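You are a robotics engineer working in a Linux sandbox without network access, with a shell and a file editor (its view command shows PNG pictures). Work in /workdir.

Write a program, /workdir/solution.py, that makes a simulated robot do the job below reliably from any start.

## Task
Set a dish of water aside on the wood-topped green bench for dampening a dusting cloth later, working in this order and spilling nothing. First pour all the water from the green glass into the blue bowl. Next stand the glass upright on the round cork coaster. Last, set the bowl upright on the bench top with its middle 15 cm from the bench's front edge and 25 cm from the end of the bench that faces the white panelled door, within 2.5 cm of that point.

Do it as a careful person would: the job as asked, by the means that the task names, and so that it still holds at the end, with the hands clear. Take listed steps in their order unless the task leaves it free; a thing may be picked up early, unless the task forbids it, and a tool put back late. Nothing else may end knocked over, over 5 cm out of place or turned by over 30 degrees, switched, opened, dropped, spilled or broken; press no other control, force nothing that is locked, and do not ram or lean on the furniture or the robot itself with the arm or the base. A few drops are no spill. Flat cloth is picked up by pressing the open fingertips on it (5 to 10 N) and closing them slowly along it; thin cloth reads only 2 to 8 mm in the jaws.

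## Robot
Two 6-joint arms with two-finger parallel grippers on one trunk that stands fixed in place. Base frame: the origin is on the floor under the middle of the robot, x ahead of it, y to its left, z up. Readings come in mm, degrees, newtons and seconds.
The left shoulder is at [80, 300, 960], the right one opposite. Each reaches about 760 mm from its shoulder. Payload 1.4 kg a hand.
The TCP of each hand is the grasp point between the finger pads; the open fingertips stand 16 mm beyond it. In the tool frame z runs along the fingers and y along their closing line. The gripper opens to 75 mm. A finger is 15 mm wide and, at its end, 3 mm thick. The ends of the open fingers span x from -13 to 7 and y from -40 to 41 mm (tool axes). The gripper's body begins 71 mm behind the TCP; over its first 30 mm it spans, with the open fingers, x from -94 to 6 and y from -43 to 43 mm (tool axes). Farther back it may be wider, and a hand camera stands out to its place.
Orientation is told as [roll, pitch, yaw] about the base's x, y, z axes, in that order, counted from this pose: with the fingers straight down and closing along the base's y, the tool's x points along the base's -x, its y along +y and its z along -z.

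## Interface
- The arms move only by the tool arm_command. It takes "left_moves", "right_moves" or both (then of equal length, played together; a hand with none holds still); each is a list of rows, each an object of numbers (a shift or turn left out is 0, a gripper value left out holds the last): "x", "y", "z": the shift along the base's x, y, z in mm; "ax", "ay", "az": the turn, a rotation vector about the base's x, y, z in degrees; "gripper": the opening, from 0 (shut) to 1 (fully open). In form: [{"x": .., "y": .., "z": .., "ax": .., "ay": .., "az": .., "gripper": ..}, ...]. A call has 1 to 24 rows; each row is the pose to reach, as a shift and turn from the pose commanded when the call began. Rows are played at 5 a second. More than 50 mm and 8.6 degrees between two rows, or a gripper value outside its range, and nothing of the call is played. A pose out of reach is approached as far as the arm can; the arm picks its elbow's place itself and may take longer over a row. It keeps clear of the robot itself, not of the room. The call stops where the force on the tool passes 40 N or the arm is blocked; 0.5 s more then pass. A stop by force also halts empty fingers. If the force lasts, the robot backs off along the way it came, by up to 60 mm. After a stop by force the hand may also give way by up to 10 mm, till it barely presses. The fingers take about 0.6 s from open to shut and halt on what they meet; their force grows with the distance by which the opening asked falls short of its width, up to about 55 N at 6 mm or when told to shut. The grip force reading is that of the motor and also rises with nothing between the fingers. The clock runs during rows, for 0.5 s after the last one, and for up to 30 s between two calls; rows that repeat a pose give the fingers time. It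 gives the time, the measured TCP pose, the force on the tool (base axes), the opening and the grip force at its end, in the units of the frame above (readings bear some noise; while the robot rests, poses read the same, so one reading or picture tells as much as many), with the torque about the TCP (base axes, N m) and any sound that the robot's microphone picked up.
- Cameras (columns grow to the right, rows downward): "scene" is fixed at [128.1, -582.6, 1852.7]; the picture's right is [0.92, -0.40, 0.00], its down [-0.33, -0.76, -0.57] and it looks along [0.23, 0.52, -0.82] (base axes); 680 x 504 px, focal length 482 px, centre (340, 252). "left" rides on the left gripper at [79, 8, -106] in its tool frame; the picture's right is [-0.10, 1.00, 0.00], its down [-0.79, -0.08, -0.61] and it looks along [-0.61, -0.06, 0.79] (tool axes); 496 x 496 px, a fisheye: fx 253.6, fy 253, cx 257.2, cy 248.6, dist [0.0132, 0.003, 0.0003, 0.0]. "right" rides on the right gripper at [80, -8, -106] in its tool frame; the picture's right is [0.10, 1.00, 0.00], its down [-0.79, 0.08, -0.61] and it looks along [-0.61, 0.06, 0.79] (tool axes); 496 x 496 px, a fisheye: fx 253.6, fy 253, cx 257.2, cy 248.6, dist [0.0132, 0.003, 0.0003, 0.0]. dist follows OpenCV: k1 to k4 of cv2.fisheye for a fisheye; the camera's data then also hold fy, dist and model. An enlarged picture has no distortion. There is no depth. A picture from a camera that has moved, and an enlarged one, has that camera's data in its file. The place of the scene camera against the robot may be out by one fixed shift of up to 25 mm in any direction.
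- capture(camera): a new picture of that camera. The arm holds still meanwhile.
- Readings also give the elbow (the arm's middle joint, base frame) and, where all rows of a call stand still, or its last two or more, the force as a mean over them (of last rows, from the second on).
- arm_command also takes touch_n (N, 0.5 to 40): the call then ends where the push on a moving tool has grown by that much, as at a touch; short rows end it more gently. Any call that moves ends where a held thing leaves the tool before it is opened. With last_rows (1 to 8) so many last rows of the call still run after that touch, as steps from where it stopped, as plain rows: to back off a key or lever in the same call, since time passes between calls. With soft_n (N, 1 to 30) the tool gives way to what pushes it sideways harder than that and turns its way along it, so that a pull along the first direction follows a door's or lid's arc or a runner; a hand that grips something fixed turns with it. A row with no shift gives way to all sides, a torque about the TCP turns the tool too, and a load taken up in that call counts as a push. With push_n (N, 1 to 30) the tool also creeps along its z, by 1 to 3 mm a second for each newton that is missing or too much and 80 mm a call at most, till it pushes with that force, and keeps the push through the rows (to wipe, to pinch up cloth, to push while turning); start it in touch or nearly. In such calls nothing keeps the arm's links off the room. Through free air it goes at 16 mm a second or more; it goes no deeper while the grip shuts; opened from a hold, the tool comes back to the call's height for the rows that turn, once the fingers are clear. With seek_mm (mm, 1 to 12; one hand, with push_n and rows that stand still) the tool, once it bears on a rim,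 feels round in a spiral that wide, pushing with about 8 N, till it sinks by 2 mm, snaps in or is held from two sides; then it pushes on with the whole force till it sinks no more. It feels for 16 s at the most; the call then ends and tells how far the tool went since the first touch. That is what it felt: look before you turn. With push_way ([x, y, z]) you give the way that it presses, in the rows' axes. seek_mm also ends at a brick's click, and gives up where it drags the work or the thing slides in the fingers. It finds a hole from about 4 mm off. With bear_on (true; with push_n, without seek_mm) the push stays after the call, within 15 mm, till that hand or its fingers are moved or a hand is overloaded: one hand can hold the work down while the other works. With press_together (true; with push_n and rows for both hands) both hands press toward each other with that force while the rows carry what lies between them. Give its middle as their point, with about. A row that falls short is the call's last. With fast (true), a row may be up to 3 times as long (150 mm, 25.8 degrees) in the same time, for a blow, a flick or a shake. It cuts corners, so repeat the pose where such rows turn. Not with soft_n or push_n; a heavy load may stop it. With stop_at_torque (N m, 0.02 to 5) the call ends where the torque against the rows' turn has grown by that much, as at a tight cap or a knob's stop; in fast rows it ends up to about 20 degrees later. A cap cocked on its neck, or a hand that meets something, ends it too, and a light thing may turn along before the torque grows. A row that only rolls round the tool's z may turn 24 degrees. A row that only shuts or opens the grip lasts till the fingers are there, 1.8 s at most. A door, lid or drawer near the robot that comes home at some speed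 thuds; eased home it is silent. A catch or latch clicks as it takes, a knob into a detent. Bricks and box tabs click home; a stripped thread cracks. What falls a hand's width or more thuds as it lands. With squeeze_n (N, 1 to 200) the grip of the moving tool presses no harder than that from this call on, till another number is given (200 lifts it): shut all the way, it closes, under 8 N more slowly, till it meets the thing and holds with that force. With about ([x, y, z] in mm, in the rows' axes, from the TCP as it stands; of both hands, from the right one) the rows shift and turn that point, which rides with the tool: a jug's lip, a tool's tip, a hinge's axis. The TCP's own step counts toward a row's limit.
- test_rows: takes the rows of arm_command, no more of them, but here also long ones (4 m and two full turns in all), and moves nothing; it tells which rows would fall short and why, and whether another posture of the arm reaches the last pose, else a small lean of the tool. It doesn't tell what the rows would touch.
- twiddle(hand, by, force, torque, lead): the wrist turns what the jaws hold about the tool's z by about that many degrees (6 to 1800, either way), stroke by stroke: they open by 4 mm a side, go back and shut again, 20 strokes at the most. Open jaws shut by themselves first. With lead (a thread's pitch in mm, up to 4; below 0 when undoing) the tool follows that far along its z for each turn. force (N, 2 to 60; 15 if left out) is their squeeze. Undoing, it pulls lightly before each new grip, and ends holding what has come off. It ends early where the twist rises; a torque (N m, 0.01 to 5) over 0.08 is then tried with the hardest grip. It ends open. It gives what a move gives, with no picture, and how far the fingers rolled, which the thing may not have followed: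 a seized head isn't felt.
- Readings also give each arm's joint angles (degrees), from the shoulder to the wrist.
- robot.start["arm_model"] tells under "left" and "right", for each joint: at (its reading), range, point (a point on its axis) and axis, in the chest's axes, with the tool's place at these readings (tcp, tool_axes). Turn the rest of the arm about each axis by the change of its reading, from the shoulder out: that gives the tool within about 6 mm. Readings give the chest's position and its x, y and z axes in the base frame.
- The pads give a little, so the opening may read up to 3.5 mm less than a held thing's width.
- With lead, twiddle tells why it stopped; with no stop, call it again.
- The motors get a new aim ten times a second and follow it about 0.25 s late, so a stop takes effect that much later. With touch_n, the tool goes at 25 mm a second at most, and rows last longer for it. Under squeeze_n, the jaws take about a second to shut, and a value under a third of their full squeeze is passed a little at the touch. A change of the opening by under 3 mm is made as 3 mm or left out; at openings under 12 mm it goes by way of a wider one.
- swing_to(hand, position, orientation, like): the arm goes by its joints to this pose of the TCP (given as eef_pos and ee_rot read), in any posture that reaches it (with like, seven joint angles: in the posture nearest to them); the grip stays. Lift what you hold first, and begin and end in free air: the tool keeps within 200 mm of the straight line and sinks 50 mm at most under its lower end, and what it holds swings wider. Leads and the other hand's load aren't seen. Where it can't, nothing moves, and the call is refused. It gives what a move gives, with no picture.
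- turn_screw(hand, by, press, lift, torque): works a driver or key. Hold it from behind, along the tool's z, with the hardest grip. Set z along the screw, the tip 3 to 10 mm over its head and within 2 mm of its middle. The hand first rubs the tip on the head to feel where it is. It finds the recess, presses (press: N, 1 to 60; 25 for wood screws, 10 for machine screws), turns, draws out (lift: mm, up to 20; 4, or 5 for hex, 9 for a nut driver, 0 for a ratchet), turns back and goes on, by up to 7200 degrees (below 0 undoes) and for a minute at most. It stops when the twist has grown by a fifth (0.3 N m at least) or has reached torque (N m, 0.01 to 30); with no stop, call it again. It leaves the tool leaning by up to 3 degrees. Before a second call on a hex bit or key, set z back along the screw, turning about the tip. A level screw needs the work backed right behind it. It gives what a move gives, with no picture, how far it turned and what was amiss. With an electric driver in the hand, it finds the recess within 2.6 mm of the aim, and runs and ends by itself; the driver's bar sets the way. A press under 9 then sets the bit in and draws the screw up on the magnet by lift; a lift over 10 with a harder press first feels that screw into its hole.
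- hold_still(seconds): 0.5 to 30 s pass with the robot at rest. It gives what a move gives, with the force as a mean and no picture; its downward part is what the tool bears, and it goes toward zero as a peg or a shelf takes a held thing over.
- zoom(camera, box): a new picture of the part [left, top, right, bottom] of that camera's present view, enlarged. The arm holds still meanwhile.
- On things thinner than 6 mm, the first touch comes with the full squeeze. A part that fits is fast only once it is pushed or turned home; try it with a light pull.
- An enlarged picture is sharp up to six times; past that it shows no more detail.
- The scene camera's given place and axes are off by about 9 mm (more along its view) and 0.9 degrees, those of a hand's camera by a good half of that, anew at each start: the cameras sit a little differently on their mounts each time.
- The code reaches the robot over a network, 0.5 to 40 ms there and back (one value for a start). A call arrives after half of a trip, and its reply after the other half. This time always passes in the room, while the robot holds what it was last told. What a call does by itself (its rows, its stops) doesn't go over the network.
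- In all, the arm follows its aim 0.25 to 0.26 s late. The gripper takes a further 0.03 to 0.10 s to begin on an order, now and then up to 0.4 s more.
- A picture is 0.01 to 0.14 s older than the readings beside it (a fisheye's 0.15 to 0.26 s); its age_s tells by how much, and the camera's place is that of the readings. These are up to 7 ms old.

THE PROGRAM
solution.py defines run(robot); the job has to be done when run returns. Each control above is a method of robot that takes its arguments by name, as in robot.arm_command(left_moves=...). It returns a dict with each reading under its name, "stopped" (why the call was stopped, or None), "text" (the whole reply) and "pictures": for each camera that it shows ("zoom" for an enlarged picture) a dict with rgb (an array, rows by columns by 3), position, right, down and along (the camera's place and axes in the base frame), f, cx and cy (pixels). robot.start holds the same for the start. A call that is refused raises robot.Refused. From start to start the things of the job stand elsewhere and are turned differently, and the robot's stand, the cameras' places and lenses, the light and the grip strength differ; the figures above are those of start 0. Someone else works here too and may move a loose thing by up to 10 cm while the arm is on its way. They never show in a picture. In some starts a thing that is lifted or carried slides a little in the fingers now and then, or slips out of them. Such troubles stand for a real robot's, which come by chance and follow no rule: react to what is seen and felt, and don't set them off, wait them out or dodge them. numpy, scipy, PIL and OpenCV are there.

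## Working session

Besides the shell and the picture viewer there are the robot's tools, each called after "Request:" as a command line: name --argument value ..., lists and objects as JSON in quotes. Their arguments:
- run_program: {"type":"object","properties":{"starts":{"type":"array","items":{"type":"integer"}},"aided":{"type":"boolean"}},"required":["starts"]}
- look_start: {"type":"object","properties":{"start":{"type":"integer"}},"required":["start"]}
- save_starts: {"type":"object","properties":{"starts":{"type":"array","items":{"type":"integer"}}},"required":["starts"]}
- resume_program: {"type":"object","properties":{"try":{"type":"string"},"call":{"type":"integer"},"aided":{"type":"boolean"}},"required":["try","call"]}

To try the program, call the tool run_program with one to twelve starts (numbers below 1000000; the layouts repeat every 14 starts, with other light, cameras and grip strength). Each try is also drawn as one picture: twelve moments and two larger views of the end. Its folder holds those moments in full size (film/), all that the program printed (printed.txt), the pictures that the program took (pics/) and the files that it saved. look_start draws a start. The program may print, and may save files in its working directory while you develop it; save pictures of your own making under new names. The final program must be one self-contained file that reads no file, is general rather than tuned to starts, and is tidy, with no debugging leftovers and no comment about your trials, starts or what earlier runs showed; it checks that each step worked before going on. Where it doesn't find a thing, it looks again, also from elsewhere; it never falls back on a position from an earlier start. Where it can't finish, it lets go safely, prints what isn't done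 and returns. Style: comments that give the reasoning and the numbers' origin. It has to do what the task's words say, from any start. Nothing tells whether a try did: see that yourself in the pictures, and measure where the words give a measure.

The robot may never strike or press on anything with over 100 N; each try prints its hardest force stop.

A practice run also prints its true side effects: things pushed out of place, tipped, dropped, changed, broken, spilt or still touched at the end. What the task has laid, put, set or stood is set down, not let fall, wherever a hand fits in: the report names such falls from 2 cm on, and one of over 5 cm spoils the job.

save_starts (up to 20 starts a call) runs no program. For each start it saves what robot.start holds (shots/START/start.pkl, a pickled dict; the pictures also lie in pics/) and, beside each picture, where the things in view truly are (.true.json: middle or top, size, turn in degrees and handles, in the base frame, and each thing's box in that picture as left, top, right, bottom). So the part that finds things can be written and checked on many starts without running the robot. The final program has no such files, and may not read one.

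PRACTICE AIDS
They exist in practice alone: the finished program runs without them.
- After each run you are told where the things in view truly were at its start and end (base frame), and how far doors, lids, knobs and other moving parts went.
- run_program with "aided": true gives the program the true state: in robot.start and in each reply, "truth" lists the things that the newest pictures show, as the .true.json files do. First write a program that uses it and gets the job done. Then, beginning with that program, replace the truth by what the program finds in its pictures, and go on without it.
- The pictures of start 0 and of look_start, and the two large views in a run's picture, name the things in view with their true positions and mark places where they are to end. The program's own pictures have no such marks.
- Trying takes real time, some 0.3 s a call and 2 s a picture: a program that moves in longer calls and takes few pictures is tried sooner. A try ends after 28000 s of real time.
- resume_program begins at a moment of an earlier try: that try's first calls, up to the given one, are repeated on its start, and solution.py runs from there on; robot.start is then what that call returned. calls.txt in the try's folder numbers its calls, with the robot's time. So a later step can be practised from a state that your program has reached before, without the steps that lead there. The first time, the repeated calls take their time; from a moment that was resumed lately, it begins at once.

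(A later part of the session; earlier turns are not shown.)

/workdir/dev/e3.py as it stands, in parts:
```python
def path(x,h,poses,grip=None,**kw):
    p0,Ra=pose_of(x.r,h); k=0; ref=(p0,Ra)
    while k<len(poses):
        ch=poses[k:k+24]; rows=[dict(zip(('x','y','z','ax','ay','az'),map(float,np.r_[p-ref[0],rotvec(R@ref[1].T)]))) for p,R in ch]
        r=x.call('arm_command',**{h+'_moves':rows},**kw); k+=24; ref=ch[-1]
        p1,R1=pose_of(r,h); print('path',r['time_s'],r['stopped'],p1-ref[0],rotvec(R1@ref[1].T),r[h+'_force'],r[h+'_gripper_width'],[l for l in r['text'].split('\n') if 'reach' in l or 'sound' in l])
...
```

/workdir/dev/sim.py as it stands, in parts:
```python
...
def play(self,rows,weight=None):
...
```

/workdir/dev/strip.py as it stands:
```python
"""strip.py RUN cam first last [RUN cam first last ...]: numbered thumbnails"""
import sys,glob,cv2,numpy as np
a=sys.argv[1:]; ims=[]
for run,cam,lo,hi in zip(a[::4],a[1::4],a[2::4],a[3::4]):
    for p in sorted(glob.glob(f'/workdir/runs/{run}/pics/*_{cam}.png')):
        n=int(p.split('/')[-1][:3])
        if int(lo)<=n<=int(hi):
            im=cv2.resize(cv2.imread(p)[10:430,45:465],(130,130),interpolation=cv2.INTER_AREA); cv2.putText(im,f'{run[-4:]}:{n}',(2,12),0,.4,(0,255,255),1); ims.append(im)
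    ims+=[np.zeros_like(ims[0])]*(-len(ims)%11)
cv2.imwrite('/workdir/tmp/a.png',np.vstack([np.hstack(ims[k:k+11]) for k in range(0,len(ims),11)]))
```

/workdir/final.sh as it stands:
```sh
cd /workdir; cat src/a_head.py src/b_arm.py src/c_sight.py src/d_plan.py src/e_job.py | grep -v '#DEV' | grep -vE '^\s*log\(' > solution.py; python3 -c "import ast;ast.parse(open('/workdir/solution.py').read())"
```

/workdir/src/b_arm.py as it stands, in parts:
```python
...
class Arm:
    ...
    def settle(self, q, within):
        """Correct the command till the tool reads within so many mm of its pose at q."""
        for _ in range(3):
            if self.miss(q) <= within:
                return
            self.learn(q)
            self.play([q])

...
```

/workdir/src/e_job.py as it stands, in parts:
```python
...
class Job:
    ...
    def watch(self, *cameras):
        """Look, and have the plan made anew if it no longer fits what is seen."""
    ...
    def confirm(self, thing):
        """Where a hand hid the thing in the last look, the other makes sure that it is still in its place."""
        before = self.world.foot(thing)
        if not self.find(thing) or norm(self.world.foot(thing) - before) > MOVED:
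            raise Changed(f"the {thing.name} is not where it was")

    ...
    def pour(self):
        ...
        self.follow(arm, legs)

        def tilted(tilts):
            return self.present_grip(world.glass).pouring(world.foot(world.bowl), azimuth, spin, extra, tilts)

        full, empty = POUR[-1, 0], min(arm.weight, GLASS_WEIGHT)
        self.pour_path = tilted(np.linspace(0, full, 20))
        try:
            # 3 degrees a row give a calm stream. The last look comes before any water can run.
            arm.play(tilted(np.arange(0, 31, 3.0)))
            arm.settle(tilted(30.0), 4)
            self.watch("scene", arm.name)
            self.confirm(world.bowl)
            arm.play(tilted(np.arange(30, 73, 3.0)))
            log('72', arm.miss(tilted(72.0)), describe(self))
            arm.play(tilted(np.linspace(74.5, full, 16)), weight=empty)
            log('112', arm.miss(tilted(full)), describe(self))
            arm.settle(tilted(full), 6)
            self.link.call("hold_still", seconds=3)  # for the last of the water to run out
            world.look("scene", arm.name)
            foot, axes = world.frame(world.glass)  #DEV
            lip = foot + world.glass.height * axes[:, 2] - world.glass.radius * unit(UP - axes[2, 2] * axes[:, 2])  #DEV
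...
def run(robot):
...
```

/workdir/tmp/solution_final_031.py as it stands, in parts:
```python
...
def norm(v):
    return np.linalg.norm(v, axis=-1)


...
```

```bash
cd /workdir && sh final.sh && cmp solution.py tmp/solution_final_031.py && cat > dev/when.py <<'E'
import sys,pickle,numpy as np,os
from scipy.spatial.transform import Rotation as R
N={'left':'water glass','right':'stoneware bowl'}; lifts=0; runs=0; hit=set()
for d in sys.argv[1:]:
    if not os.path.exists(d+'/log.pkl'): continue
    L=pickle.load(open(d+'/log.pkl','rb')); runs+=1
    for h,name in N.items():
        held=None; n=0; rd=L[0][2]; poured=False
        for k,(fn,kw,r) in enumerate(L):
            if 'left_eef_pos' in r: rd=r
            poured|=fn=='hold_still'
            g=[m.get('gripper') for m in kw.get(h+'_moves',[])]
            p=np.array(rd[h+'_eef_pos']); M=R.from_euler('xyz',rd[h+'_ee_rot'],degrees=True).as_matrix()
            if g and g[0]==0: held=dict(t=rd['time_s'],rel=None,s=0,p=p,last=(0,0),M=M); n+=1; lifts+=1
            elif g and g[0]==1: held=None
            if not held: continue
            held['s']+=np.linalg.norm(p-held['p']); held['p']=p; now=(rd['time_s']-held['t'],held['s']); tilt=np.degrees(np.arccos(np.clip((M@held['M'].T)[2,2],-1,1)))
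            ev=None
            if 'left the tool' in (r.get('stopped') or ''): ev='OUT'
            T=[t for t in r.get('truth') or [] if t['name']==name]
            if T and not ev:
                rel=(np.array(T[0]['centre'])-p)@M
                if held['rel'] is not None and np.linalg.norm(rel-held['rel'])>11: ev='slide %.0f'%np.linalg.norm(rel-held['rel'])
                held['rel']=rel
            if ev: print(d[5:],name[-5:],'lift',n,ev,'t %.0f-%.0f s'%(held['last'][0],now[0]),'way %.0f-%.0f'%(held['last'][1],now[1]),'tilt %.0f'%tilt,'poured' if poured else ''); hit.add(d)
            if T or ev: held['last']=now
            if ev=='OUT': held=None
print(runs,'runs',lifts,'lifts',len(hit),'with events')
E
python3 dev/when.py runs/02[0-68]_* runs/030_* runs/032_*
```

```text
020_start1 glass lift 5 slide 14 t 16-20 s way 157-204 tilt 33 
020_start1 glass lift 5 slide 14 t 21-26 s way 211-238 tilt 73 
020_start1 glass lift 5 slide 15 t 26-30 s way 238-269 tilt 112 
020_start1 glass lift 5 slide 32 t 34-40 s way 273-374 tilt 6 poured
020_start10  bowl lift 1 slide 23 t 0-3 s way 0-29 tilt 1 poured
020_start10  bowl lift 2 slide 13 t 2-6 s way 21-83 tilt 3 poured
020_start12 glass lift 1 slide 15 t 36-42 s way 370-470 tilt 3 poured
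020_start2 glass lift 1 slide 16 t 28-34 s way 208-305 tilt 3 poured
020_start6 glass lift 1 slide 16 t 16-21 s way 169-199 tilt 75 
020_start6 glass lift 1 slide 16 t 21-25 s way 199-240 tilt 114 
020_start6 glass lift 1 slide 33 t 28-35 s way 241-339 tilt 6 poured
020_start7 glass lift 1 slide 12 t 36-43 s way 395-491 tilt 2 poured
023_start1 glass lift 1 OUT t 5-9 s way 21-87 tilt 7 
023_start1 glass lift 2 OUT t 0-3 s way 0-59 tilt 6 
023_start1 glass lift 3 slide 14 t 12-17 s way 129-170 tilt 33 
023_start1 glass lift 3 slide 15 t 17-22 s way 170-201 tilt 72 
023_start1 glass lift 3 slide 16 t 22-26 s way 201-233 tilt 111 
023_start1 glass lift 3 slide 21 t 30-34 s way 234-276 tilt 57 poured
023_start1 glass lift 3 slide 23 t 34-37 s way 276-334 tilt 6 poured
023_start200 glass lift 1 slide 11 t 15-20 s way 201-236 tilt 30 
023_start200 glass lift 1 slide 15 t 21-27 s way 252-277 tilt 72 
023_start200 glass lift 1 slide 18 t 27-31 s way 277-312 tilt 112 
023_start200 glass lift 1 slide 20 t 39-43 s way 333-380 tilt 54 poured
023_start200 glass lift 1 slide 20 t 43-46 s way 380-429 tilt 6 poured
023_start200 glass lift 1 slide 21 t 70-74 s way 795-861 tilt 4 poured
023_start200 glass lift 1 slide 23 t 74-74 s way 861-861 tilt 4 poured
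023_start202 glass lift 1 slide 15 t 17-22 s way 163-191 tilt 75 
023_start202 glass lift 1 slide 16 t 22-27 s way 191-231 tilt 114 
023_start202 glass lift 1 slide 20 t 30-35 s way 233-291 tilt 56 poured
023_start202 glass lift 1 slide 18 t 35-38 s way 291-330 tilt 6 poured
024_start212 glass lift 1 slide 12 t 28-32 s way 193-234 tilt 52 poured
024_start212  bowl lift 1 slide 18 t 6-10 s way 69-122 tilt 1 poured
024_start212  bowl lift 2 slide 18 t 0-2 s way 0-30 tilt 1 poured
024_start214  bowl lift 2 slide 17 t 0-3 s way 0-15 tilt 1 
024_start214  bowl lift 2 slide 30 t 7-21 s way 32-64 tilt 2 
024_start214  bowl lift 2 slide 53 t 21-25 s way 64-119 tilt 2 
024_start214  bowl lift 2 slide 52 t 25-29 s way 119-169 tilt 2 
024_start214  bowl lift 2 slide 60 t 29-34 s way 169-229 tilt 2 
024_start214  bowl lift 2 slide 73 t 34-38 s way 229-298 tilt 3 
024_start214  bowl lift 2 slide 60 t 38-41 s way 298-339 tilt 4 
024_start214  bowl lift 2 slide 11 t 41-42 s way 339-349 tilt 3 
024_start214  bowl lift 2 slide 75 t 42-46 s way 349-399 tilt 4 
024_start214  bowl lift 2 slide 56 t 46-50 s way 399-431 tilt 32 
024_start214  bowl lift 2 slide 71 t 51-56 s way 433-464 tilt 74 
024_start214  bowl lift 2 slide 65 t 56-61 s way 464-504 tilt 113 
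024_start214  bowl lift 2 slide 89 t 65-70 s way 516-569 tilt 55 poured
024_start214  bowl lift 2 slide 94 t 70-73 s way 569-614 tilt 5 poured
024_start214  bowl lift 2 slide 17 t 73-77 s way 614-631 tilt 4 poured
024_start216  bowl lift 1 slide 22 t 0-2 s way 0-22 tilt 0 
024_start216  bowl lift 1 slide 89 t 2-7 s way 22-83 tilt 2 
024_start216  bowl lift 1 slide 103 t 7-11 s way 83-151 tilt 2 
024_start216  bowl lift 1 slide 48 t 11-15 s way 151-189 tilt 29 
024_start216  bowl lift 1 slide 71 t 16-21 s way 195-225 tilt 71 
024_start216  bowl lift 1 slide 57 t 21-25 s way 225-262 tilt 111 
024_start216  bowl lift 1 slide 87 t 29-33 s way 263-312 tilt 54 poured
024_start216  bowl lift 1 slide 91 t 33-36 s way 312-365 tilt 1 poured
024_start216  bowl lift 1 slide 79 t 36-40 s way 365-437 tilt 3 poured
024_start216  bowl lift 1 slide 71 t 40-43 s way 437-496 tilt 3 poured
024_start216  bowl lift 1 slide 77 t 43-46 s way 496-558 tilt 3 poured
024_start216  bowl lift 1 slide 77 t 46-50 s way 558-619 tilt 3 poured
024_start216  bowl lift 1 slide 91 t 51-55 s way 624-695 tilt 3 poured
024_start216  bowl lift 1 slide 18 t 58-60 s way 698-716 tilt 4 poured
024_start216  bowl lift 1 slide 12 t 60-62 s way 716-721 tilt 2 poured
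024_start217  bowl lift 1 slide 20 t 0-2 s way 0-17 tilt 1 
024_start217  bowl lift 1 slide 54 t 4-7 s way 20-74 tilt 1 
024_start217  bowl lift 1 slide 90 t 7-11 s way 74-128 tilt 1 
024_start217  bowl lift 1 slide 98 t 11-14 s way 128-191 tilt 2 
024_start217  bowl lift 1 slide 95 t 14-17 s way 191-254 tilt 1 
024_start217  bowl lift 1 slide 104 t 17-21 s way 254-329 tilt 2 
024_start217  bowl lift 1 slide 47 t 21-25 s way 329-366 tilt 31 
024_start217  bowl lift 1 slide 74 t 25-30 s way 366-392 tilt 72 
024_start217  bowl lift 1 slide 66 t 30-34 s way 392-423 tilt 112 
024_start217  bowl lift 1 slide 90 t 37-42 s way 424-468 tilt 55 poured
024_start217  bowl lift 1 slide 90 t 42-45 s way 468-519 tilt 2 poured
024_start217  bowl lift 1 slide 91 t 45-49 s way 519-581 tilt 2 poured
024_start217  bowl lift 1 slide 109 t 49-53 s way 581-653 tilt 1 poured
024_start217  bowl lift 1 slide 73 t 53-56 s way 653-724 tilt 1 poured
024_start217  bowl lift 1 slide 71 t 56-60 s way 724-796 tilt 1 poured
024_start217  bowl lift 1 slide 75 t 60-64 s way 796-869 tilt 1 poured
024_start217  bowl lift 1 slide 15 t 68-69 s way 883-897 tilt 1 poured
024_start220 glass lift 2 slide 18 t 0-2 s way 0-19 tilt 0 poured
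024_start220 glass lift 2 slide 93 t 2-7 s way 19-92 tilt 1 poured
024_start220 glass lift 2 slide 92 t 7-11 s way 92-163 tilt 1 poured
024_start220 glass lift 2 slide 92 t 11-15 s way 163-235 tilt 2 poured
024_start220 glass lift 2 slide 111 t 15-19 s way 235-319 tilt 2 poured
024_start220 glass lift 2 slide 21 t 25-27 s way 346-368 tilt 2 poured
024_start223 glass lift 2 slide 21 t 0-2 s way 0-21 tilt 0 poured
024_start223 glass lift 2 slide 88 t 2-7 s way 21-94 tilt 0 poured
024_start223 glass lift 2 slide 89 t 7-11 s way 94-166 tilt 0 poured
024_start223 glass lift 2 slide 94 t 11-15 s way 166-239 tilt 0 poured
024_start223 glass lift 2 slide 98 t 15-18 s way 239-314 tilt 1 poured
024_start223 glass lift 2 slide 22 t 22-24 s way 339-360 tilt 0 poured
025_start1 glass lift 1 slide 13 t 17-22 s way 184-225 tilt 33 
025_start1 glass lift 1 slide 16 t 22-29 s way 225-256 tilt 72 
025_start1 glass lift 1 slide 16 t 29-33 s way 256-288 tilt 111 
025_start1 glass lift 1 slide 20 t 36-42 s way 288-329 tilt 57 poured
025_start1 glass lift 1 slide 21 t 42-45 s way 329-389 tilt 6 poured
025_start109 glass lift 1 slide 28 t 3-7 s way 20-85 tilt 4 
025_start109 glass lift 2 slide 12 t 57-60 s way 527-562 tilt 5 poured
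025_start109 glass lift 2 slide 13 t 60-61 s way 562-573 tilt 4 poured
025_start212 glass lift 1 slide 15 t 32-37 s way 196-236 tilt 53 poured
025_start225 glass lift 1 slide 12 t 18-24 s way 188-230 tilt 34 
025_start225 glass lift 1 slide 16 t 24-30 s way 230-260 tilt 73 
025_start225 glass lift 1 slide 16 t 30-34 s way 260-294 tilt 111 
025_start225 glass lift 1 slide 21 t 37-43 s way 294-339 tilt 57 poured
025_start225 glass lift 1 slide 23 t 43-46 s way 339-398 tilt 6 poured
025_start226 glass lift 1 slide 13 t 31-36 s way 193-235 tilt 52 poured
025_start227 glass lift 1 slide 27 t 4-9 s way 32-98 tilt 2 
025_start227 glass lift 1 slide 13 t 42-46 s way 388-425 tilt 115 
025_start227 glass lift 1 slide 14 t 50-56 s way 434-489 tilt 61 poured
025_start227 glass lift 1 slide 12 t 56-59 s way 489-539 tilt 8 poured
025_start227 glass lift 2 slide 65 t 9-13 s way 58-128 tilt 7 poured
025_start227 glass lift 2 slide 59 t 13-18 s way 128-188 tilt 4 poured
025_start228 glass lift 1 slide 13 t 18-24 s way 211-247 tilt 32 
025_start228 glass lift 1 slide 15 t 28-35 s way 272-299 tilt 74 
025_start228 glass lift 1 slide 18 t 35-39 s way 299-330 tilt 113 
025_start228 glass lift 1 slide 22 t 44-50 s way 339-380 tilt 54 poured
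025_start228 glass lift 1 slide 18 t 50-53 s way 380-431 tilt 5 poured
025_start228 glass lift 1 slide 34 t 82-87 s way 799-866 tilt 4 poured
025_start228 glass lift 1 slide 28 t 87-88 s way 866-888 tilt 0 poured
025_start228 glass lift 1 slide 37 t 96-97 s way 940-972 tilt 5 poured
025_start228 glass lift 1 slide 34 t 97-100 s way 972-1001 tilt 2 poured
025_start230 glass lift 1 slide 15 t 19-24 s way 177-205 tilt 73 
025_start230 glass lift 1 slide 16 t 24-28 s way 205-249 tilt 113 
025_start230 glass lift 1 slide 22 t 32-37 s way 249-312 tilt 56 poured
025_start230 glass lift 1 slide 16 t 37-40 s way 312-347 tilt 5 poured
026_start227 glass lift 1 slide 26 t 4-11 s way 31-99 tilt 3 
026_start227 glass lift 2 slide 13 t 42-49 s way 326-379 tilt 54 poured
026_start227 glass lift 2 slide 11 t 49-52 s way 379-428 tilt 4 poured
026_start236 glass lift 1 slide 12 t 61-64 s way 420-472 tilt 4 poured
026_start241 glass lift 1 slide 12 t 54-62 s way 422-472 tilt 55 poured
026_start241 glass lift 1 slide 12 t 62-64 s way 472-527 tilt 2 poured
026_start242 glass lift 1 slide 13 t 26-33 s way 211-246 tilt 31 
026_start242 glass lift 1 slide 17 t 38-46 s way 274-305 tilt 74 
026_start242 glass lift 1 slide 17 t 46-50 s way 305-339 tilt 113 
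026_start242 glass lift 1 slide 22 t 54-61 s way 340-384 tilt 59 poured
026_start242 glass lift 1 slide 23 t 61-64 s way 384-436 tilt 5 poured
026_start249 glass lift 1 slide 27 t 0-3 s way 0-28 tilt 2 
028_start253 glass lift 1 OUT t 24-33 s way 185-236 tilt 33 
028_start253 glass lift 2 slide 13 t 11-19 s way 66-106 tilt 34 
028_start253 glass lift 2 slide 16 t 19-27 s way 106-134 tilt 74 
028_start253 glass lift 2 slide 15 t 27-31 s way 134-168 tilt 112 
028_start253 glass lift 2 slide 15 t 36-44 s way 177-211 tilt 68 poured
028_start253 glass lift 2 slide 25 t 44-47 s way 211-281 tilt 7 poured
028_start254 glass lift 1 slide 12 t 38-45 s way 208-246 tilt 57 poured
028_start255 glass lift 1 slide 12 t 63-69 s way 461-507 tilt 54 poured
028_start255 glass lift 1 slide 13 t 69-72 s way 507-560 tilt 4 poured
028_start256 glass lift 1 slide 13 t 27-34 s way 241-279 tilt 30 
028_start256 glass lift 1 slide 13 t 36-43 s way 291-327 tilt 5 
028_start256 glass lift 1 slide 15 t 57-65 s way 433-455 tilt 72 
028_start256 glass lift 1 slide 16 t 65-69 s way 455-489 tilt 111 
028_start256 glass lift 1 slide 23 t 74-81 s way 493-536 tilt 54 poured
028_start256 glass lift 1 slide 20 t 81-84 s way 536-585 tilt 5 poured
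028_start258 glass lift 1 slide 14 t 26-33 s way 166-190 tilt 74 
028_start258 glass lift 1 slide 17 t 33-38 s way 190-228 tilt 114 
028_start258 glass lift 1 slide 20 t 41-47 s way 229-285 tilt 58 poured
028_start258 glass lift 1 slide 17 t 47-50 s way 285-321 tilt 5 poured
028_start258  bowl lift 1 OUT t 2-7 s way 21-74 tilt 5 poured
028_start260  bowl lift 1 OUT t 10-14 s way 78-132 tilt 5 poured
028_start260  bowl lift 2 slide 23 t 0-3 s way 0-35 tilt 2 poured
028_start260  bowl lift 3 slide 17 t 0-2 s way 0-30 tilt 1 poured
030_start300 glass lift 1 slide 16 t 25-33 s way 164-188 tilt 74 
030_start300 glass lift 1 slide 17 t 33-37 s way 188-225 tilt 114 
030_start300 glass lift 1 slide 21 t 43-50 s way 254-309 tilt 58 poured
030_start300 glass lift 1 slide 18 t 50-53 s way 309-345 tilt 5 poured
030_start305 glass lift 1 slide 12 t 22-30 s way 196-225 tilt 71 
030_start306 glass lift 1 slide 12 t 64-67 s way 445-496 tilt 3 poured
030_start307 glass lift 1 slide 40 t 2-9 s way 25-75 tilt 5 
030_start307 glass lift 2 slide 28 t 4-11 s way 31-88 tilt 3 
030_start308  bowl lift 1 slide 11 t 2-8 s way 24-88 tilt 1 poured
030_start309 glass lift 1 slide 13 t 24-32 s way 185-229 tilt 32 
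030_start309 glass lift 1 slide 16 t 32-40 s way 229-260 tilt 72 
030_start309 glass lift 1 slide 16 t 40-44 s way 260-292 tilt 111 
030_start309 glass lift 1 slide 17 t 47-54 s way 292-328 tilt 67 poured
030_start309 glass lift 1 slide 26 t 54-58 s way 328-397 tilt 5 poured
030_start310 glass lift 1 slide 12 t 39-46 s way 199-238 tilt 57 poured
030_start311 glass lift 1 slide 12 t 50-57 s way 397-449 tilt 55 poured
030_start311 glass lift 1 slide 12 t 57-60 s way 449-496 tilt 2 poured
032_start2014 glass lift 1 slide 13 t 61-64 s way 445-498 tilt 4 poured
032_start2014  bowl lift 1 OUT t 9-15 s way 78-149 tilt 3 poured
81 runs 186 lifts 43 with events
```

```bash
cd /workdir && sed -n '/shut/,/ 72 /p' runs/028_start253/log.txt | sed -E 's/ can[+!-].*//' | cut -c1-170 | grep -v " go " | head -44; cd dev; python3 - <<'E'
import pickle,numpy as np
L=pickle.load(open('/workdir/runs/028_start253/log.pkl','rb'))
k0=[k for k,c in enumerate(L) if c[2].get('stopped')][0]
for k in range(k0-4,k0+9):
    fn,kw,r=L[k]; T=[t for t in r.get('truth') or [] if t['name']=='water glass']
    print(k,fn,len(kw.get('left_moves',[])),r.get('time_s'),r.get('left_eef_pos'),r.get('left_ee_rot'),r.get('left_gripper_width'),(r.get('stopped') or '')[:40],[{a:b for a,b in t.items() if a not in('name','box','size')} for t in T])
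E
```

```text
49 shut 66.1
50 lift miss 3.5 -> 3.5 w 3.30 66.2
52 look ('left', 'scene')  gla+[-3.1 -4.2 2.5] H(h 104.9 dip 3.2 z 23.5 tilt 1.2) bow+[-1.8 -3.8 -0. ]
52 pour -95.0 -50.0 20.0 2
55 look ('scene', 'left')  gla+[-3.6 -4. -2.1] H(h 105.9 dip 5.3 z 23.9 tilt 2.2) bow+[-1.9 -3.7 -0. ]
58 look ('scene', 'left')  gla+[-3.2 -3.1 -2.9] H(h 106.0 dip 5.5 z 22.2 tilt 2.8) bow+[-1.9 -3.7 -0. ]
61 look ('scene', 'left')  gla+[-3.2 -2.9 -3.1] H(h 106.2 dip 5.6 z 23.0 tilt 2.8) bow+[-1.9 -3.7 -0. ]
62 STOP stopped in row 15 (left hand): the held thing left the tool; the commanded pose is now the measured one
62 INTERRUPTED stopped in row 15 (left hand): the held thing left the tool; the commanded pose is now the measured one
69 recovered  gla+[-2.2 -4.2 -0. ] bow+[-2.4 -1.6 -0. ]
69 take left glass dip 5 spin -10 [-0. -0. -1.] 2
72 look ('scene', 'left')  gla+[-4.1 -0.7 -0. ] bow+[-2.4 -1.7 -0. ]
75 look ('scene', 'left')  gla+[-4. -0.7 -0. ] bow+[-2.3 -1.8 -0. ]
80 look ('left',)  gla+[-3.9 -0.7 -0. ] bow+[-2.3 -1.8 -0. ]
84 look ('left',)  gla+[-3.9 -0.7 -0. ] bow+[-2.3 -1.8 -0. ]
85 shut 66.3
86 lift miss 2.5 -> 2.5 w 3.30 66.3
88 look ('left', 'scene')  gla+[-3.5 0.1 0.8] H(h 106.3 dip 4.0 z 18.8 tilt 0.9) bow+[-2.3 -1.8 -0. ]
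88 pour -95.0 -50.0 20.0 1
91 look ('scene', 'left')  gla+[-3. -2.3 -2.9] H(h 106.0 dip 5.2 z 24.2 tilt 1.4) bow+[-2.3 -1.9 -0. ]
94 look ('scene', 'left')  gla+[-3.1 -3.7 -2. ] H(h 105.0 dip 5.0 z 48.7 tilt 30.0) bow+[-2.4 -2. -0. ]
95 72 6.845650847483253  gla+[-3.5 -1.3 0.3] H(h 105.0 dip 5.0 z 119.5 tilt 71.4) bow+[-2.4 -2. -0. ]
151 shut 4.1
152 lift miss 4.0 -> 4.0 w 3.70 4.1
154 look ('right', 'scene')  gla+[-2.6 -4.2 -0.5] bow+[-3.1 -3.4 -1.4] H(h 49.6 dip 37.4 z 17.6 tilt 1.5)
154 stand bowl spin 20.0 [-0. -0. -1.] [0. 0. 0.] 1
157 look ('scene', 'right')  gla+[-2.6 -4.3 -0.5] bow+[-3.5 -5.6 -2.5] H(h 50.3 dip 37.4 z 14.5 tilt 0.7)
160 look ('scene', 'right')  gla+[-2.6 -4.3 -0.5] bow+[-3.3 -5.5 -2. ] H(h 50.5 dip 37.5 z 22.0 tilt 1.0)
163 look ('scene', 'right')  gla+[-2.6 -4.3 -0.5] bow+[-3.6 -5.6 -2.1] H(h 50.6 dip 37.5 z 24.9 tilt 0.9)
166 look ('scene', 'right')  gla+[-2.7 -4.3 -0.5] bow+[-3.7 -4.3 -1.9] H(h 50.9 dip 37.4 z 28.1 tilt 1.1)
171 down [ 0.4  0.7 -1.8] 4.0
179 look_at right  gla+[-3.5 -4.2 -0.5] bow+[-5. -3.5 -0. ]
179 placed bowl [3.3 0.2 0. ]
58 capture 0 None None None None  [{'centre': [582.0, 127.0, 990.0], 'yaw': -144.0, 'tilt': 2, 'foot_top_z': [923.0, 1057.0]}]
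59 arm_command 11 107.5 [538.0, 117.6, 1059.8] [122.3, -85.2, -171.6] 66.2  [{'centre': [557.0, 118.0, 991.0], 'yaw': -162.0, 'tilt': 2, 'foot_top_z': [925.0, 1058.0]}]
60 capture 0 None None None None  [{'centre': [557.0, 118.0, 991.0], 'yaw': -162.0, 'tilt': 2, 'foot_top_z': [925.0, 1058.0]}]
61 capture 0 None None None None  [{'centre': [557.0, 118.0, 991.0], 'yaw': -162.0, 'tilt': 2, 'foot_top_z': [924.0, 1058.0]}]
62 arm_command 15 115.7 [547.4, 72.2, 1082.8] [56.1, -58.8, -101.8] 0.0 stopped in row 15 (left hand): the held  [{'centre': [586.0, 85.0, 966.0], 'yaw': -175.0, 'tilt': 1, 'foot_top_z': [900.0, 1032.0]}]
63 swing_to 0 116.4 [547.3, 72.3, 1082.6] [56.1, -58.8, -101.8] 0.0  [{'centre': [587.0, 84.0, 965.0], 'yaw': -174.0, 'tilt': 0, 'foot_top_z': [900.0, 1030.0]}]
64 arm_command 3 117.5 [547.3, 72.3, 1082.6] [56.1, -58.8, -101.8] 0.0  [{'centre': [587.0, 84.0, 965.0], 'yaw': -174.0, 'tilt': 0, 'foot_top_z': [900.0, 1030.0]}]
65 arm_command 2 119.2 [547.3, 72.3, 1082.6] [56.1, -58.8, -101.8] 75.0  [{'centre': [587.0, 84.0, 965.0], 'yaw': -174.0, 'tilt': 0, 'foot_top_z': [900.0, 1030.0]}]
66 arm_command 10 121.8 [492.5, 121.3, 1109.3] [54.8, -58.2, -100.5] 75.0  [{'centre': [587.0, 84.0, 965.0], 'yaw': -174.0, 'tilt': 0, 'foot_top_z': [900.0, 1030.0]}]
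67 capture 0 None None None None  [{'centre': [587.0, 84.0, 965.0], 'yaw': -174.0, 'tilt': 0, 'foot_top_z': [900.0, 1030.0]}]
68 capture 0 None None None None  [{'centre': [587.0, 84.0, 965.0], 'yaw': -174.0, 'tilt': 0, 'foot_top_z': [900.0, 1030.0]}]
69 capture 0 None None None None  [{'centre': [587.0, 84.0, 965.0], 'yaw': -174.0, 'tilt': 0, 'foot_top_z': [900.0, 1030.0]}]
70 arm_command 15 128.8 [490.7, 94.7, 1093.3] [-110.1, -86.8, 100.5] 75.0  [{'centre': [587.0, 84.0, 965.0], 'yaw': -174.0, 'tilt': 0, 'foot_top_z': [900.0, 1030.0]}]
```

```bash
cd /workdir && python3 - <<'E'
p='src/e_job.py'; s=open(p).read()
a='''            # 3 degrees a row give a calm stream. The last look comes before any water can run.
            arm.play(tilted(np.arange(0, 31, 3.0)))
            arm.settle(tilted(30.0), 4)
            self.watch("scene", arm.name)
            self.confirm(world.bowl)
'''
b='''            # 3 degrees a row give a calm stream. The hold is checked at 15 degrees, where a glass that
            # has slid down to the bench would still right itself, and at 30, before any water can run.
            for tilt in (15.0, 30.0):
                arm.play(tilted(np.linspace(tilt - 15, tilt, 6)))
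                arm.settle(tilted(tilt), 4)
                self.watch("scene", arm.name)
            self.confirm(world.bowl)
'''
assert s.count(a)==1
open(p,'w').write(s.replace(a,b))
E
sh final.sh; sed -n '/def pour(self)/,/def untilt/p' solution.py; cd dev && OMP_NUM_THREADS=1 timeout 560 python3 sim.py 0 14 2>&1 | cut -c1-4 | sort | uniq -c
```

```text
    def pour(self):
        """One try at emptying the glass into the bowl; the glass stays in the hand."""
        world, planner = self.world, self.planner
        if self.poured:
            return True
        self.need(world.bowl, world.coaster)

        def later_merit(grip):  # a grip that cannot reach the coaster as well is a last resort
            return best(planner.pours(grip)) + max(best(planner.places(grip, self.on_coaster())), -60)

        grip = self.take(world.glass, self.on_coaster(), later_merit)
        if not grip:
            self.fetch(world.bowl, world.glass)
            return False
        arm = grip.arm
        for _, azimuth, spin, extra in planner.pours(grip)[:6]:
            start = arm.posture(grip.pouring(world.foot(world.bowl), azimuth, spin, extra, 0.0))
            legs = planner.carry_route(grip, start.tcp + start.axes @ grip.foot, spin)
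            if legs:
                break
        else:
            raise Interrupted("held like this, the glass cannot be poured from")
        self.follow(arm, legs)

        def tilted(tilts):
            return self.present_grip(world.glass).pouring(world.foot(world.bowl), azimuth, spin, extra, tilts)

        full, empty = POUR[-1, 0], min(arm.weight, GLASS_WEIGHT)
        self.pour_path = tilted(np.linspace(0, full, 20))
        try:
            # 3 degrees a row give a calm stream. The hold is checked at 15 degrees, where a glass that
            # has slid down to the bench would still right itself, and at 30, before any water can run.
            for tilt in (15.0, 30.0):
                arm.play(tilted(np.linspace(tilt - 15, tilt, 6)))
                arm.settle(tilted(tilt), 4)
                self.watch("scene", arm.name)
            self.confirm(world.bowl)
            arm.play(tilted(np.arange(30, 73, 3.0)))
            arm.play(tilted(np.linspace(74.5, full, 16)), weight=empty)
            arm.settle(tilted(full), 6)
            self.link.call("hold_still", seconds=3)  # for the last of the water to run out
            world.look("scene", arm.name)
            # The wall flares by 3 degrees, so at 100 it slopes down well enough to leave no water.
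            self.poured = angle_between(world.frame(world.glass)[1][:, 2], UP) > 100
        except Changed:
            self.untilt()
            raise
        self.untilt()
        self.watch("scene", arm.name)
        return self.poured

    def untilt(self):
     14 ok  
```

Request:
run_program --starts '[3000,3001,3002,3003,3004,3005,3006,3007,3008,3009,3010,3011]'

```text
start 3000: the program ran to its end; ended at 318 s after 189 calls; force stops 0; side effects: none; picture: runs/033_start3000/film.png
truly, at the start (base frame, mm): water glass middle [678.0, 111.0, 965.0], turned 96.0 degrees; stoneware bowl middle [576.0, -154.0, 931.0], turned -163.0 degrees; cork coaster middle [814.0, 300.0, 903.0], turned 35.0 degrees; utility bench top top [767.0, 280.0, 900.0], turned -90.0 degrees; empty can middle [600.0, 340.0, 961.0], turned -110.0 degrees; pecan middle [581.0, 665.0, 913.0], turned -99.0 degrees; utility bench cleaning cupboard door middle [489.0, -280.0, 475.0], turned to 0.0 degrees (shut 0.0, open 100.0); utility bench nut cupboard door middle [489.0, 279.0, 475.0], turned to 0.0 degrees (shut 0.0, open 100.0); pecan middle [618.0, 661.0, 913.0], turned -90.0 degrees; pecan middle [656.0, 663.0, 913.0], turned -95.0 degrees
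truly, at the end (base frame, mm): water glass middle [832.0, 307.0, 971.0], turned 126.0 degrees; stoneware bowl middle [630.0, -325.0, 931.0], turned 176.0 degrees; cork coaster middle [814.0, 300.0, 903.0], turned 35.0 degrees; utility bench top top [767.0, 280.0, 900.0], turned -90.0 degrees; empty can middle [600.0, 340.0, 961.0], turned -110.0 degrees; can press ram middle [874.0, 450.0, 957.0], slid to -0.0 (shut -1.0, open 107.0); can press lever middle [970.0, 450.0, 1246.0], turned to -0.0 degrees (shut 0.0, open 80.0); pecan middle [618.0, 661.0, 913.0], turned -90.0 degrees; pecan middle [656.0, 663.0, 913.0], turned -95.0 degrees; pecan middle [685.0, 665.0, 913.0], turned -94.0 degrees; pecan middle [581.0, 665.0, 913.0], turned -99.0 degrees
truly, parts that move: utility bench cleaning cupboard door turns from 0 (shut) to 100 (open) degrees: 0 at the start, 0 to 0 on the way, 0 at the end; utility bench nut cupboard door turns from 0 (shut) to 100 (open) degrees: 0 at the start, 0 to 0 on the way, 0 at the end; can press ram slides from -1 (shut) to 107 (open) mm: -0 at the start, -0 to -0 on the way, -0 at the end; can press lever turns from 0 (shut) to 80 (open) degrees: -0 at the start, -0 to -0 on the way, -0 at the end
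Done: the water is in the bowl, the glass on the coaster and the bowl at its place.

start 3001: the program ran to its end; ended at 280 s after 165 calls; force stops 0; side effects: none; picture: runs/033_start3001/film.png
truly, at the start (base frame, mm): water glass middle [441.0, 124.0, 965.0], turned 122.0 degrees; stoneware bowl middle [448.0, -25.0, 931.0], turned -8.0 degrees; cork coaster middle [596.0, 338.0, 903.0], turned 148.0 degrees; utility bench top top [617.0, 380.0, 900.0], turned -90.0 degrees; empty can middle [377.0, 390.0, 961.0], turned -110.0 degrees
truly, at the end (base frame, mm): water glass middle [597.0, 339.0, 971.0], turned 149.0 degrees; stoneware bowl middle [476.0, -229.0, 931.0], turned -29.0 degrees; cork coaster middle [596.0, 338.0, 903.0], turned 148.0 degrees; utility bench top top [617.0, 380.0, 900.0], turned -90.0 degrees; empty can middle [377.0, 390.0, 961.0], turned -110.0 degrees
truly, parts that move: can press ram slides from -1 (shut) to 107 (open) mm: -0 at the start, -0 to -0 on the way, -0 at the end; can press lever turns from 0 (shut) to 80 (open) degrees: -0 at the start, -0 to -0 on the way, -0 at the end
Done: the water is in the bowl, the glass on the coaster and the bowl at its place.

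start 3002: the program ran to its end; ended at 219 s after 124 calls; force stops 0; side effects: none; picture: runs/033_start3002/film.png
truly, at the start (base frame, mm): water glass middle [443.0, 70.0, 965.0], turned 89.0 degrees; stoneware bowl middle [474.0, -108.0, 931.0], turned -42.0 degrees; cork coaster middle [579.0, 219.0, 903.0], turned 41.0 degrees; utility bench top top [617.0, 380.0, 900.0], turned -90.0 degrees; empty can middle [388.0, 390.0, 961.0], turned -110.0 degrees
truly, at the end (base frame, mm): water glass middle [581.0, 219.0, 971.0], turned 99.0 degrees; stoneware bowl middle [479.0, -227.0, 931.0], turned -59.0 degrees; cork coaster middle [579.0, 219.0, 903.0], turned 41.0 degrees; utility bench top top [617.0, 380.0, 900.0], turned -90.0 degrees; empty can middle [388.0, 390.0, 961.0], turned -110.0 degrees; can press ram middle [724.0, 550.0, 957.0], slid to -0.0 (shut -1.0, open 107.0)
truly, parts that move: can press ram slides from -1 (shut) to 107 (open) mm: -0 at the start, -0 to -0 on the way, -0 at the end; can press lever turns from 0 (shut) to 80 (open) degrees: -0 at the start, -0 to -0 on the way, -0 at the end
Done: the water is in the bowl, the glass on the coaster and the bowl at its place.

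start 3003: the program ran to its end; ended at 232 s after 128 calls; force stops 0; side effects: none; picture: runs/033_start3003/film.png
truly, at the start (base frame, mm): water glass middle [439.0, 242.0, 965.0], turned 105.0 degrees; stoneware bowl middle [446.0, -119.0, 931.0], turned 142.0 degrees; cork coaster middle [611.0, 170.0, 903.0], turned 161.0 degrees; utility bench top top [617.0, 380.0, 900.0], turned -90.0 degrees; empty can middle [450.0, 444.0, 961.0], turned -110.0 degrees
truly, at the end (base frame, mm): water glass middle [616.0, 169.0, 971.0], turned 96.0 degrees; stoneware bowl middle [478.0, -227.0, 931.0], turned 125.0 degrees; cork coaster middle [611.0, 170.0, 903.0], turned 161.0 degrees; utility bench top top [617.0, 380.0, 900.0], turned -90.0 degrees; empty can middle [450.0, 444.0, 961.0], turned -110.0 degrees; can press ram middle [724.0, 550.0, 957.0], slid to -0.0 (shut -1.0, open 107.0)
truly, parts that move: can press ram slides from -1 (shut) to 107 (open) mm: -0 at the start, -0 to -0 on the way, -0 at the end
Done: the water is in the bowl, the glass on the coaster and the bowl at its place.

start 3004: the program ran to its end; ended at 267 s after 151 calls; force stops 0; side effects: none; picture: runs/033_start3004/film.png
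truly, at the start (base frame, mm): water glass middle [501.0, 396.0, 965.0], turned -165.0 degrees; stoneware bowl middle [480.0, 46.0, 931.0], turned 12.0 degrees; cork coaster middle [626.0, 533.0, 903.0], turned -54.0 degrees; utility bench top top [617.0, 480.0, 900.0], turned -90.0 degrees; empty can middle [450.0, 560.0, 961.0], turned -110.0 degrees; pecan middle [431.0, 865.0, 913.0], turned -99.0 degrees; closet door middle [349.0, -884.0, 999.0], turned to 0.0 degrees (shut 0.0, open 100.0); pecan middle [468.0, 861.0, 913.0], turned -90.0 degrees
truly, at the end (base frame, mm): water glass middle [625.0, 536.0, 971.0], turned -124.0 degrees; stoneware bowl middle [479.0, -127.0, 931.0], turned -7.0 degrees; cork coaster middle [626.0, 533.0, 903.0], turned -54.0 degrees; utility bench top top [617.0, 480.0, 900.0], turned -90.0 degrees
truly, parts that move: closet door turns from 0 (shut) to 100 (open) degrees: 0 at the start, 0 to 0 on the way, 0 at the end; can press ram slides from -1 (shut) to 107 (open) mm: -0 at the start, -0 to -0 on the way, -0 at the end; can press lever turns from 0 (shut) to 80 (open) degrees: -0 at the start, -0 to -0 on the way, -0 at the end
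Done: the water is in the bowl, the glass on the coaster and the bowl at its place.

start 3005: the program ran to its end; ended at 244 s after 139 calls; force stops 0; side effects: none; picture: runs/033_start3005/film.png
truly, at the start (base frame, mm): water glass middle [510.0, 307.0, 965.0], turned -42.0 degrees; stoneware bowl middle [454.0, 151.0, 931.0], turned 165.0 degrees; cork coaster middle [698.0, 429.0, 903.0], turned 149.0 degrees; utility bench top top [667.0, 480.0, 900.0], turned -90.0 degrees; empty can middle [500.0, 568.0, 961.0], turned -110.0 degrees
truly, at the end (base frame, mm): water glass middle [699.0, 429.0, 971.0], turned -22.0 degrees; stoneware bowl middle [529.0, -128.0, 931.0], turned 125.0 degrees; cork coaster middle [698.0, 429.0, 903.0], turned 149.0 degrees; utility bench top top [667.0, 480.0, 900.0], turned -90.0 degrees; empty can middle [500.0, 568.0, 961.0], turned -110.0 degrees; can press ram middle [774.0, 650.0, 957.0], slid to -0.0 (shut -1.0, open 107.0); can press lever middle [870.0, 650.0, 1246.0], turned to -0.0 degrees (shut 0.0, open 80.0); pecan middle [518.0, 861.0, 913.0], turned -90.0 degrees; pecan middle [481.0, 865.0, 913.0], turned -99.0 degrees
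truly, parts that move: can press ram slides from -1 (shut) to 107 (open) mm: -0 at the start, -0 to -0 on the way, -0 at the end; can press lever turns from 0 (shut) to 80 (open) degrees: -0 at the start, -0 to -0 on the way, -0 at the end
Done: the water is in the bowl, the glass on the coaster and the bowl at its place.

start 3006: the program ran to its end; ended at 298 s after 178 calls; force stops 0; side effects: none; picture: runs/033_start3006/film.png
truly, at the start (base frame, mm): water glass middle [430.0, 264.0, 965.0], turned 75.0 degrees; stoneware bowl middle [496.0, 111.0, 931.0], turned -127.0 degrees; cork coaster middle [726.0, 269.0, 903.0], turned -142.0 degrees; utility bench top top [667.0, 430.0, 900.0], turned -90.0 degrees; empty can middle [500.0, 493.0, 961.0], turned -110.0 degrees; utility bench nut cupboard door middle [389.0, 429.0, 475.0], turned to 0.0 degrees (shut 0.0, open 100.0)
truly, at the end (base frame, mm): water glass middle [727.0, 268.0, 971.0], turned 81.0 degrees; stoneware bowl middle [529.0, -176.0, 931.0], turned -152.0 degrees; cork coaster middle [726.0, 269.0, 903.0], turned -142.0 degrees; utility bench top top [667.0, 430.0, 900.0], turned -90.0 degrees; empty can middle [500.0, 493.0, 961.0], turned -110.0 degrees
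truly, parts that move: utility bench nut cupboard door turns from 0 (shut) to 100 (open) degrees: 0 at the start, 0 to 0 on the way, 0 at the end; can press ram slides from -1 (shut) to 107 (open) mm: -0 at the start, -0 to -0 on the way, -0 at the end; can press lever turns from 0 (shut) to 80 (open) degrees: -0 at the start, -0 to -0 on the way, -0 at the end
Done: the water is in the bowl, the glass on the coaster and the bowl at its place.

start 3007: the program ran to its end; ended at 237 s after 134 calls; force stops 0; side effects: none; picture: runs/033_start3007/film.png
truly, at the start (base frame, mm): water glass middle [676.0, 105.0, 965.0], turned -14.0 degrees; stoneware bowl middle [540.0, -113.0, 931.0], turned 93.0 degrees; cork coaster middle [808.0, 206.0, 903.0], turned 40.0 degrees; utility bench top top [767.0, 380.0, 900.0], turned -90.0 degrees; empty can middle [600.0, 307.0, 961.0], turned -110.0 degrees; utility bench nut cupboard door middle [489.0, 379.0, 475.0], turned to 0.0 degrees (shut 0.0, open 100.0); utility bench cleaning cupboard door middle [489.0, -180.0, 475.0], turned to 0.0 degrees (shut 0.0, open 100.0)
truly, at the end (base frame, mm): water glass middle [815.0, 202.0, 971.0], turned 6.0 degrees; stoneware bowl middle [631.0, -226.0, 931.0], turned 59.0 degrees; cork coaster middle [808.0, 206.0, 903.0], turned 40.0 degrees; utility bench top top [767.0, 380.0, 900.0], turned -90.0 degrees; empty can middle [600.0, 307.0, 961.0], turned -110.0 degrees
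truly, parts that move: utility bench nut cupboard door turns from 0 (shut) to 100 (open) degrees: 0 at the start, 0 to 0 on the way, 0 at the end; utility bench cleaning cupboard door turns from 0 (shut) to 100 (open) degrees: 0 at the start, 0 to 0 on the way, 0 at the end; can press ram slides from -1 (shut) to 107 (open) mm: -0 at the start, -0 to -0 on the way, -0 at the end; can press lever turns from 0 (shut) to 80 (open) degrees: -0 at the start, -0 to -0 on the way, -0 at the end
Done: the water is in the bowl, the glass on the coaster and the bowl at its place.

start 3008: the program ran to its end; ended at 254 s after 144 calls; force stops 0; side effects: none; picture: runs/033_start3008/film.png
truly, at the start (base frame, mm): water glass middle [512.0, 271.0, 965.0], turned -87.0 degrees; stoneware bowl middle [613.0, -19.0, 931.0], turned 44.0 degrees; cork coaster middle [784.0, 256.0, 903.0], turned -26.0 degrees; utility bench top top [767.0, 380.0, 900.0], turned -90.0 degrees; empty can middle [600.0, 485.0, 961.0], turned -110.0 degrees; utility bench cleaning cupboard door middle [489.0, -180.0, 475.0], turned to 0.0 degrees (shut 0.0, open 100.0)
truly, at the end (base frame, mm): water glass middle [788.0, 255.0, 971.0], turned -96.0 degrees; stoneware bowl middle [629.0, -226.0, 931.0], turned 27.0 degrees; cork coaster middle [784.0, 256.0, 903.0], turned -26.0 degrees; utility bench top top [767.0, 380.0, 900.0], turned -90.0 degrees; empty can middle [600.0, 485.0, 961.0], turned -110.0 degrees
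truly, parts that move: utility bench cleaning cupboard door turns from 0 (shut) to 100 (open) degrees: 0 at the start, 0 to 0 on the way, 0 at the end; can press ram slides from -1 (shut) to 107 (open) mm: -0 at the start, -0 to -0 on the way, -0 at the end; can press lever turns from 0 (shut) to 80 (open) degrees: -0 at the start, -0 to -0 on the way, -0 at the end
Done: the water is in the bowl, the glass on the coaster and the bowl at its place.

start 3009: the program ran to its end; ended at 233 s after 132 calls; force stops 0; side effects: none; picture: runs/033_start3009/film.png
truly, at the start (base frame, mm): water glass middle [388.0, 299.0, 965.0], turned 165.0 degrees; stoneware bowl middle [483.0, 55.0, 931.0], turned 102.0 degrees; cork coaster middle [630.0, 332.0, 903.0], turned 109.0 degrees; utility bench top top [617.0, 380.0, 900.0], turned -90.0 degrees; empty can middle [450.0, 530.0, 961.0], turned -110.0 degrees; pecan middle [431.0, 765.0, 913.0], turned -99.0 degrees; pecan middle [468.0, 761.0, 913.0], turned -90.0 degrees; pecan middle [431.0, 822.0, 913.0], turned -92.0 degrees; pecan middle [473.0, 821.0, 913.0], turned -82.0 degrees
truly, at the end (base frame, mm): water glass middle [631.0, 331.0, 971.0], turned 165.0 degrees; stoneware bowl middle [476.0, -228.0, 931.0], turned 71.0 degrees; cork coaster middle [630.0, 332.0, 903.0], turned 109.0 degrees; utility bench top top [617.0, 380.0, 900.0], turned -90.0 degrees; empty can middle [450.0, 530.0, 961.0], turned -110.0 degrees; can press ram middle [724.0, 550.0, 957.0], slid to -0.0 (shut -1.0, open 107.0); pecan middle [468.0, 761.0, 913.0], turned -90.0 degrees; pecan middle [431.0, 765.0, 913.0], turned -99.0 degrees; pecan middle [506.0, 763.0, 913.0], turned -95.0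 degrees; can press lever middle [820.0, 550.0, 1246.0], turned to -0.0 degrees (shut 0.0, open 80.0)
truly, parts that move: can press ram slides from -1 (shut) to 107 (open) mm: -0 at the start, -0 to -0 on the way, -0 at the end; can press lever turns from 0 (shut) to 80 (open) degrees: -0 at the start, -0 to -0 on the way, -0 at the end
Done: the water is in the bowl, the glass on the coaster and the bowl at its place.

start 3010: the program ran to its end; ended at 270 s after 157 calls; force stops 0; side effects: none; picture: runs/033_start3010/film.png
truly, at the start (base frame, mm): water glass middle [541.0, 76.0, 965.0], turned -130.0 degrees; stoneware bowl middle [403.0, -113.0, 931.0], turned -110.0 degrees; cork coaster middle [613.0, 265.0, 903.0], turned 46.0 degrees; utility bench top top [617.0, 380.0, 900.0], turned -90.0 degrees; empty can middle [450.0, 311.0, 961.0], turned -110.0 degrees
truly, at the end (base frame, mm): water glass middle [619.0, 265.0, 971.0], turned -76.0 degrees; stoneware bowl middle [478.0, -226.0, 931.0], turned -127.0 degrees; cork coaster middle [614.0, 265.0, 903.0], turned 46.0 degrees; utility bench top top [617.0, 380.0, 900.0], turned -90.0 degrees; empty can middle [450.0, 311.0, 961.0], turned -110.0 degrees
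truly, parts that move: can press ram slides from -1 (shut) to 107 (open) mm: -0 at the start, -0 to -0 on the way, -0 at the end; can press lever turns from 0 (shut) to 80 (open) degrees: -0 at the start, -0 to -0 on the way, -0 at the end
Done: the water is in the bowl, the glass on the coaster and the bowl at its place.

start 3011: the program ran to its end; ended at 290 s after 167 calls; force stops 0; side effects: none; picture: runs/033_start3011/film.png
truly, at the start (base frame, mm): water glass middle [691.0, 61.0, 965.0], turned -132.0 degrees; stoneware bowl middle [543.0, -2.0, 931.0], turned 98.0 degrees; cork coaster middle [559.0, 257.0, 903.0], turned -109.0 degrees; utility bench top top [767.0, 380.0, 900.0], turned -90.0 degrees; empty can middle [542.0, 390.0, 961.0], turned -110.0 degrees; utility bench nut cupboard door middle [489.0, 379.0, 475.0], turned to 0.0 degrees (shut 0.0, open 100.0); utility bench cleaning cupboard door middle [489.0, -180.0, 475.0], turned to 0.0 degrees (shut 0.0, open 100.0)
truly, at the end (base frame, mm): water glass middle [564.0, 258.0, 971.0], turned -97.0 degrees; stoneware bowl middle [631.0, -226.0, 931.0], turned 69.0 degrees; cork coaster middle [559.0, 257.0, 903.0], turned -109.0 degrees; utility bench top top [767.0, 380.0, 900.0], turned -90.0 degrees; empty can middle [542.0, 390.0, 961.0], turned -110.0 degrees
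truly, parts that move: utility bench nut cupboard door turns from 0 (shut) to 100 (open) degrees: 0 at the start, 0 to 0 on the way, 0 at the end; utility bench cleaning cupboard door turns from 0 (shut) to 100 (open) degrees: 0 at the start, 0 to 0 on the way, 0 at the end; can press ram slides from -1 (shut) to 107 (open) mm: -0 at the start, -0 to -0 on the way, -0 at the end
Done: the water is in the bowl, the glass on the coaster and the bowl at its place.
```

```bash
cd /workdir && cp solution.py tmp/solution_final_033.py; for s in 3000 3001 3006 3010 3011; do echo $s $(grep -E 'swing_to|hold_still' runs/033_start$s/calls.txt | awk '{print $1":"$4}'); done; python3 dev/strip.py 033_start3000 left 30 175 033_start3001 left 30 125 033_start3006 right 110 220 033_start3010 right 100 220 033_start3011 right 100 220
```

```text
3000 97:hold_still
3001 49:hold_still
3006 52:hold_still 122:swing_to
3010 50:hold_still
3011 58:hold_still
```

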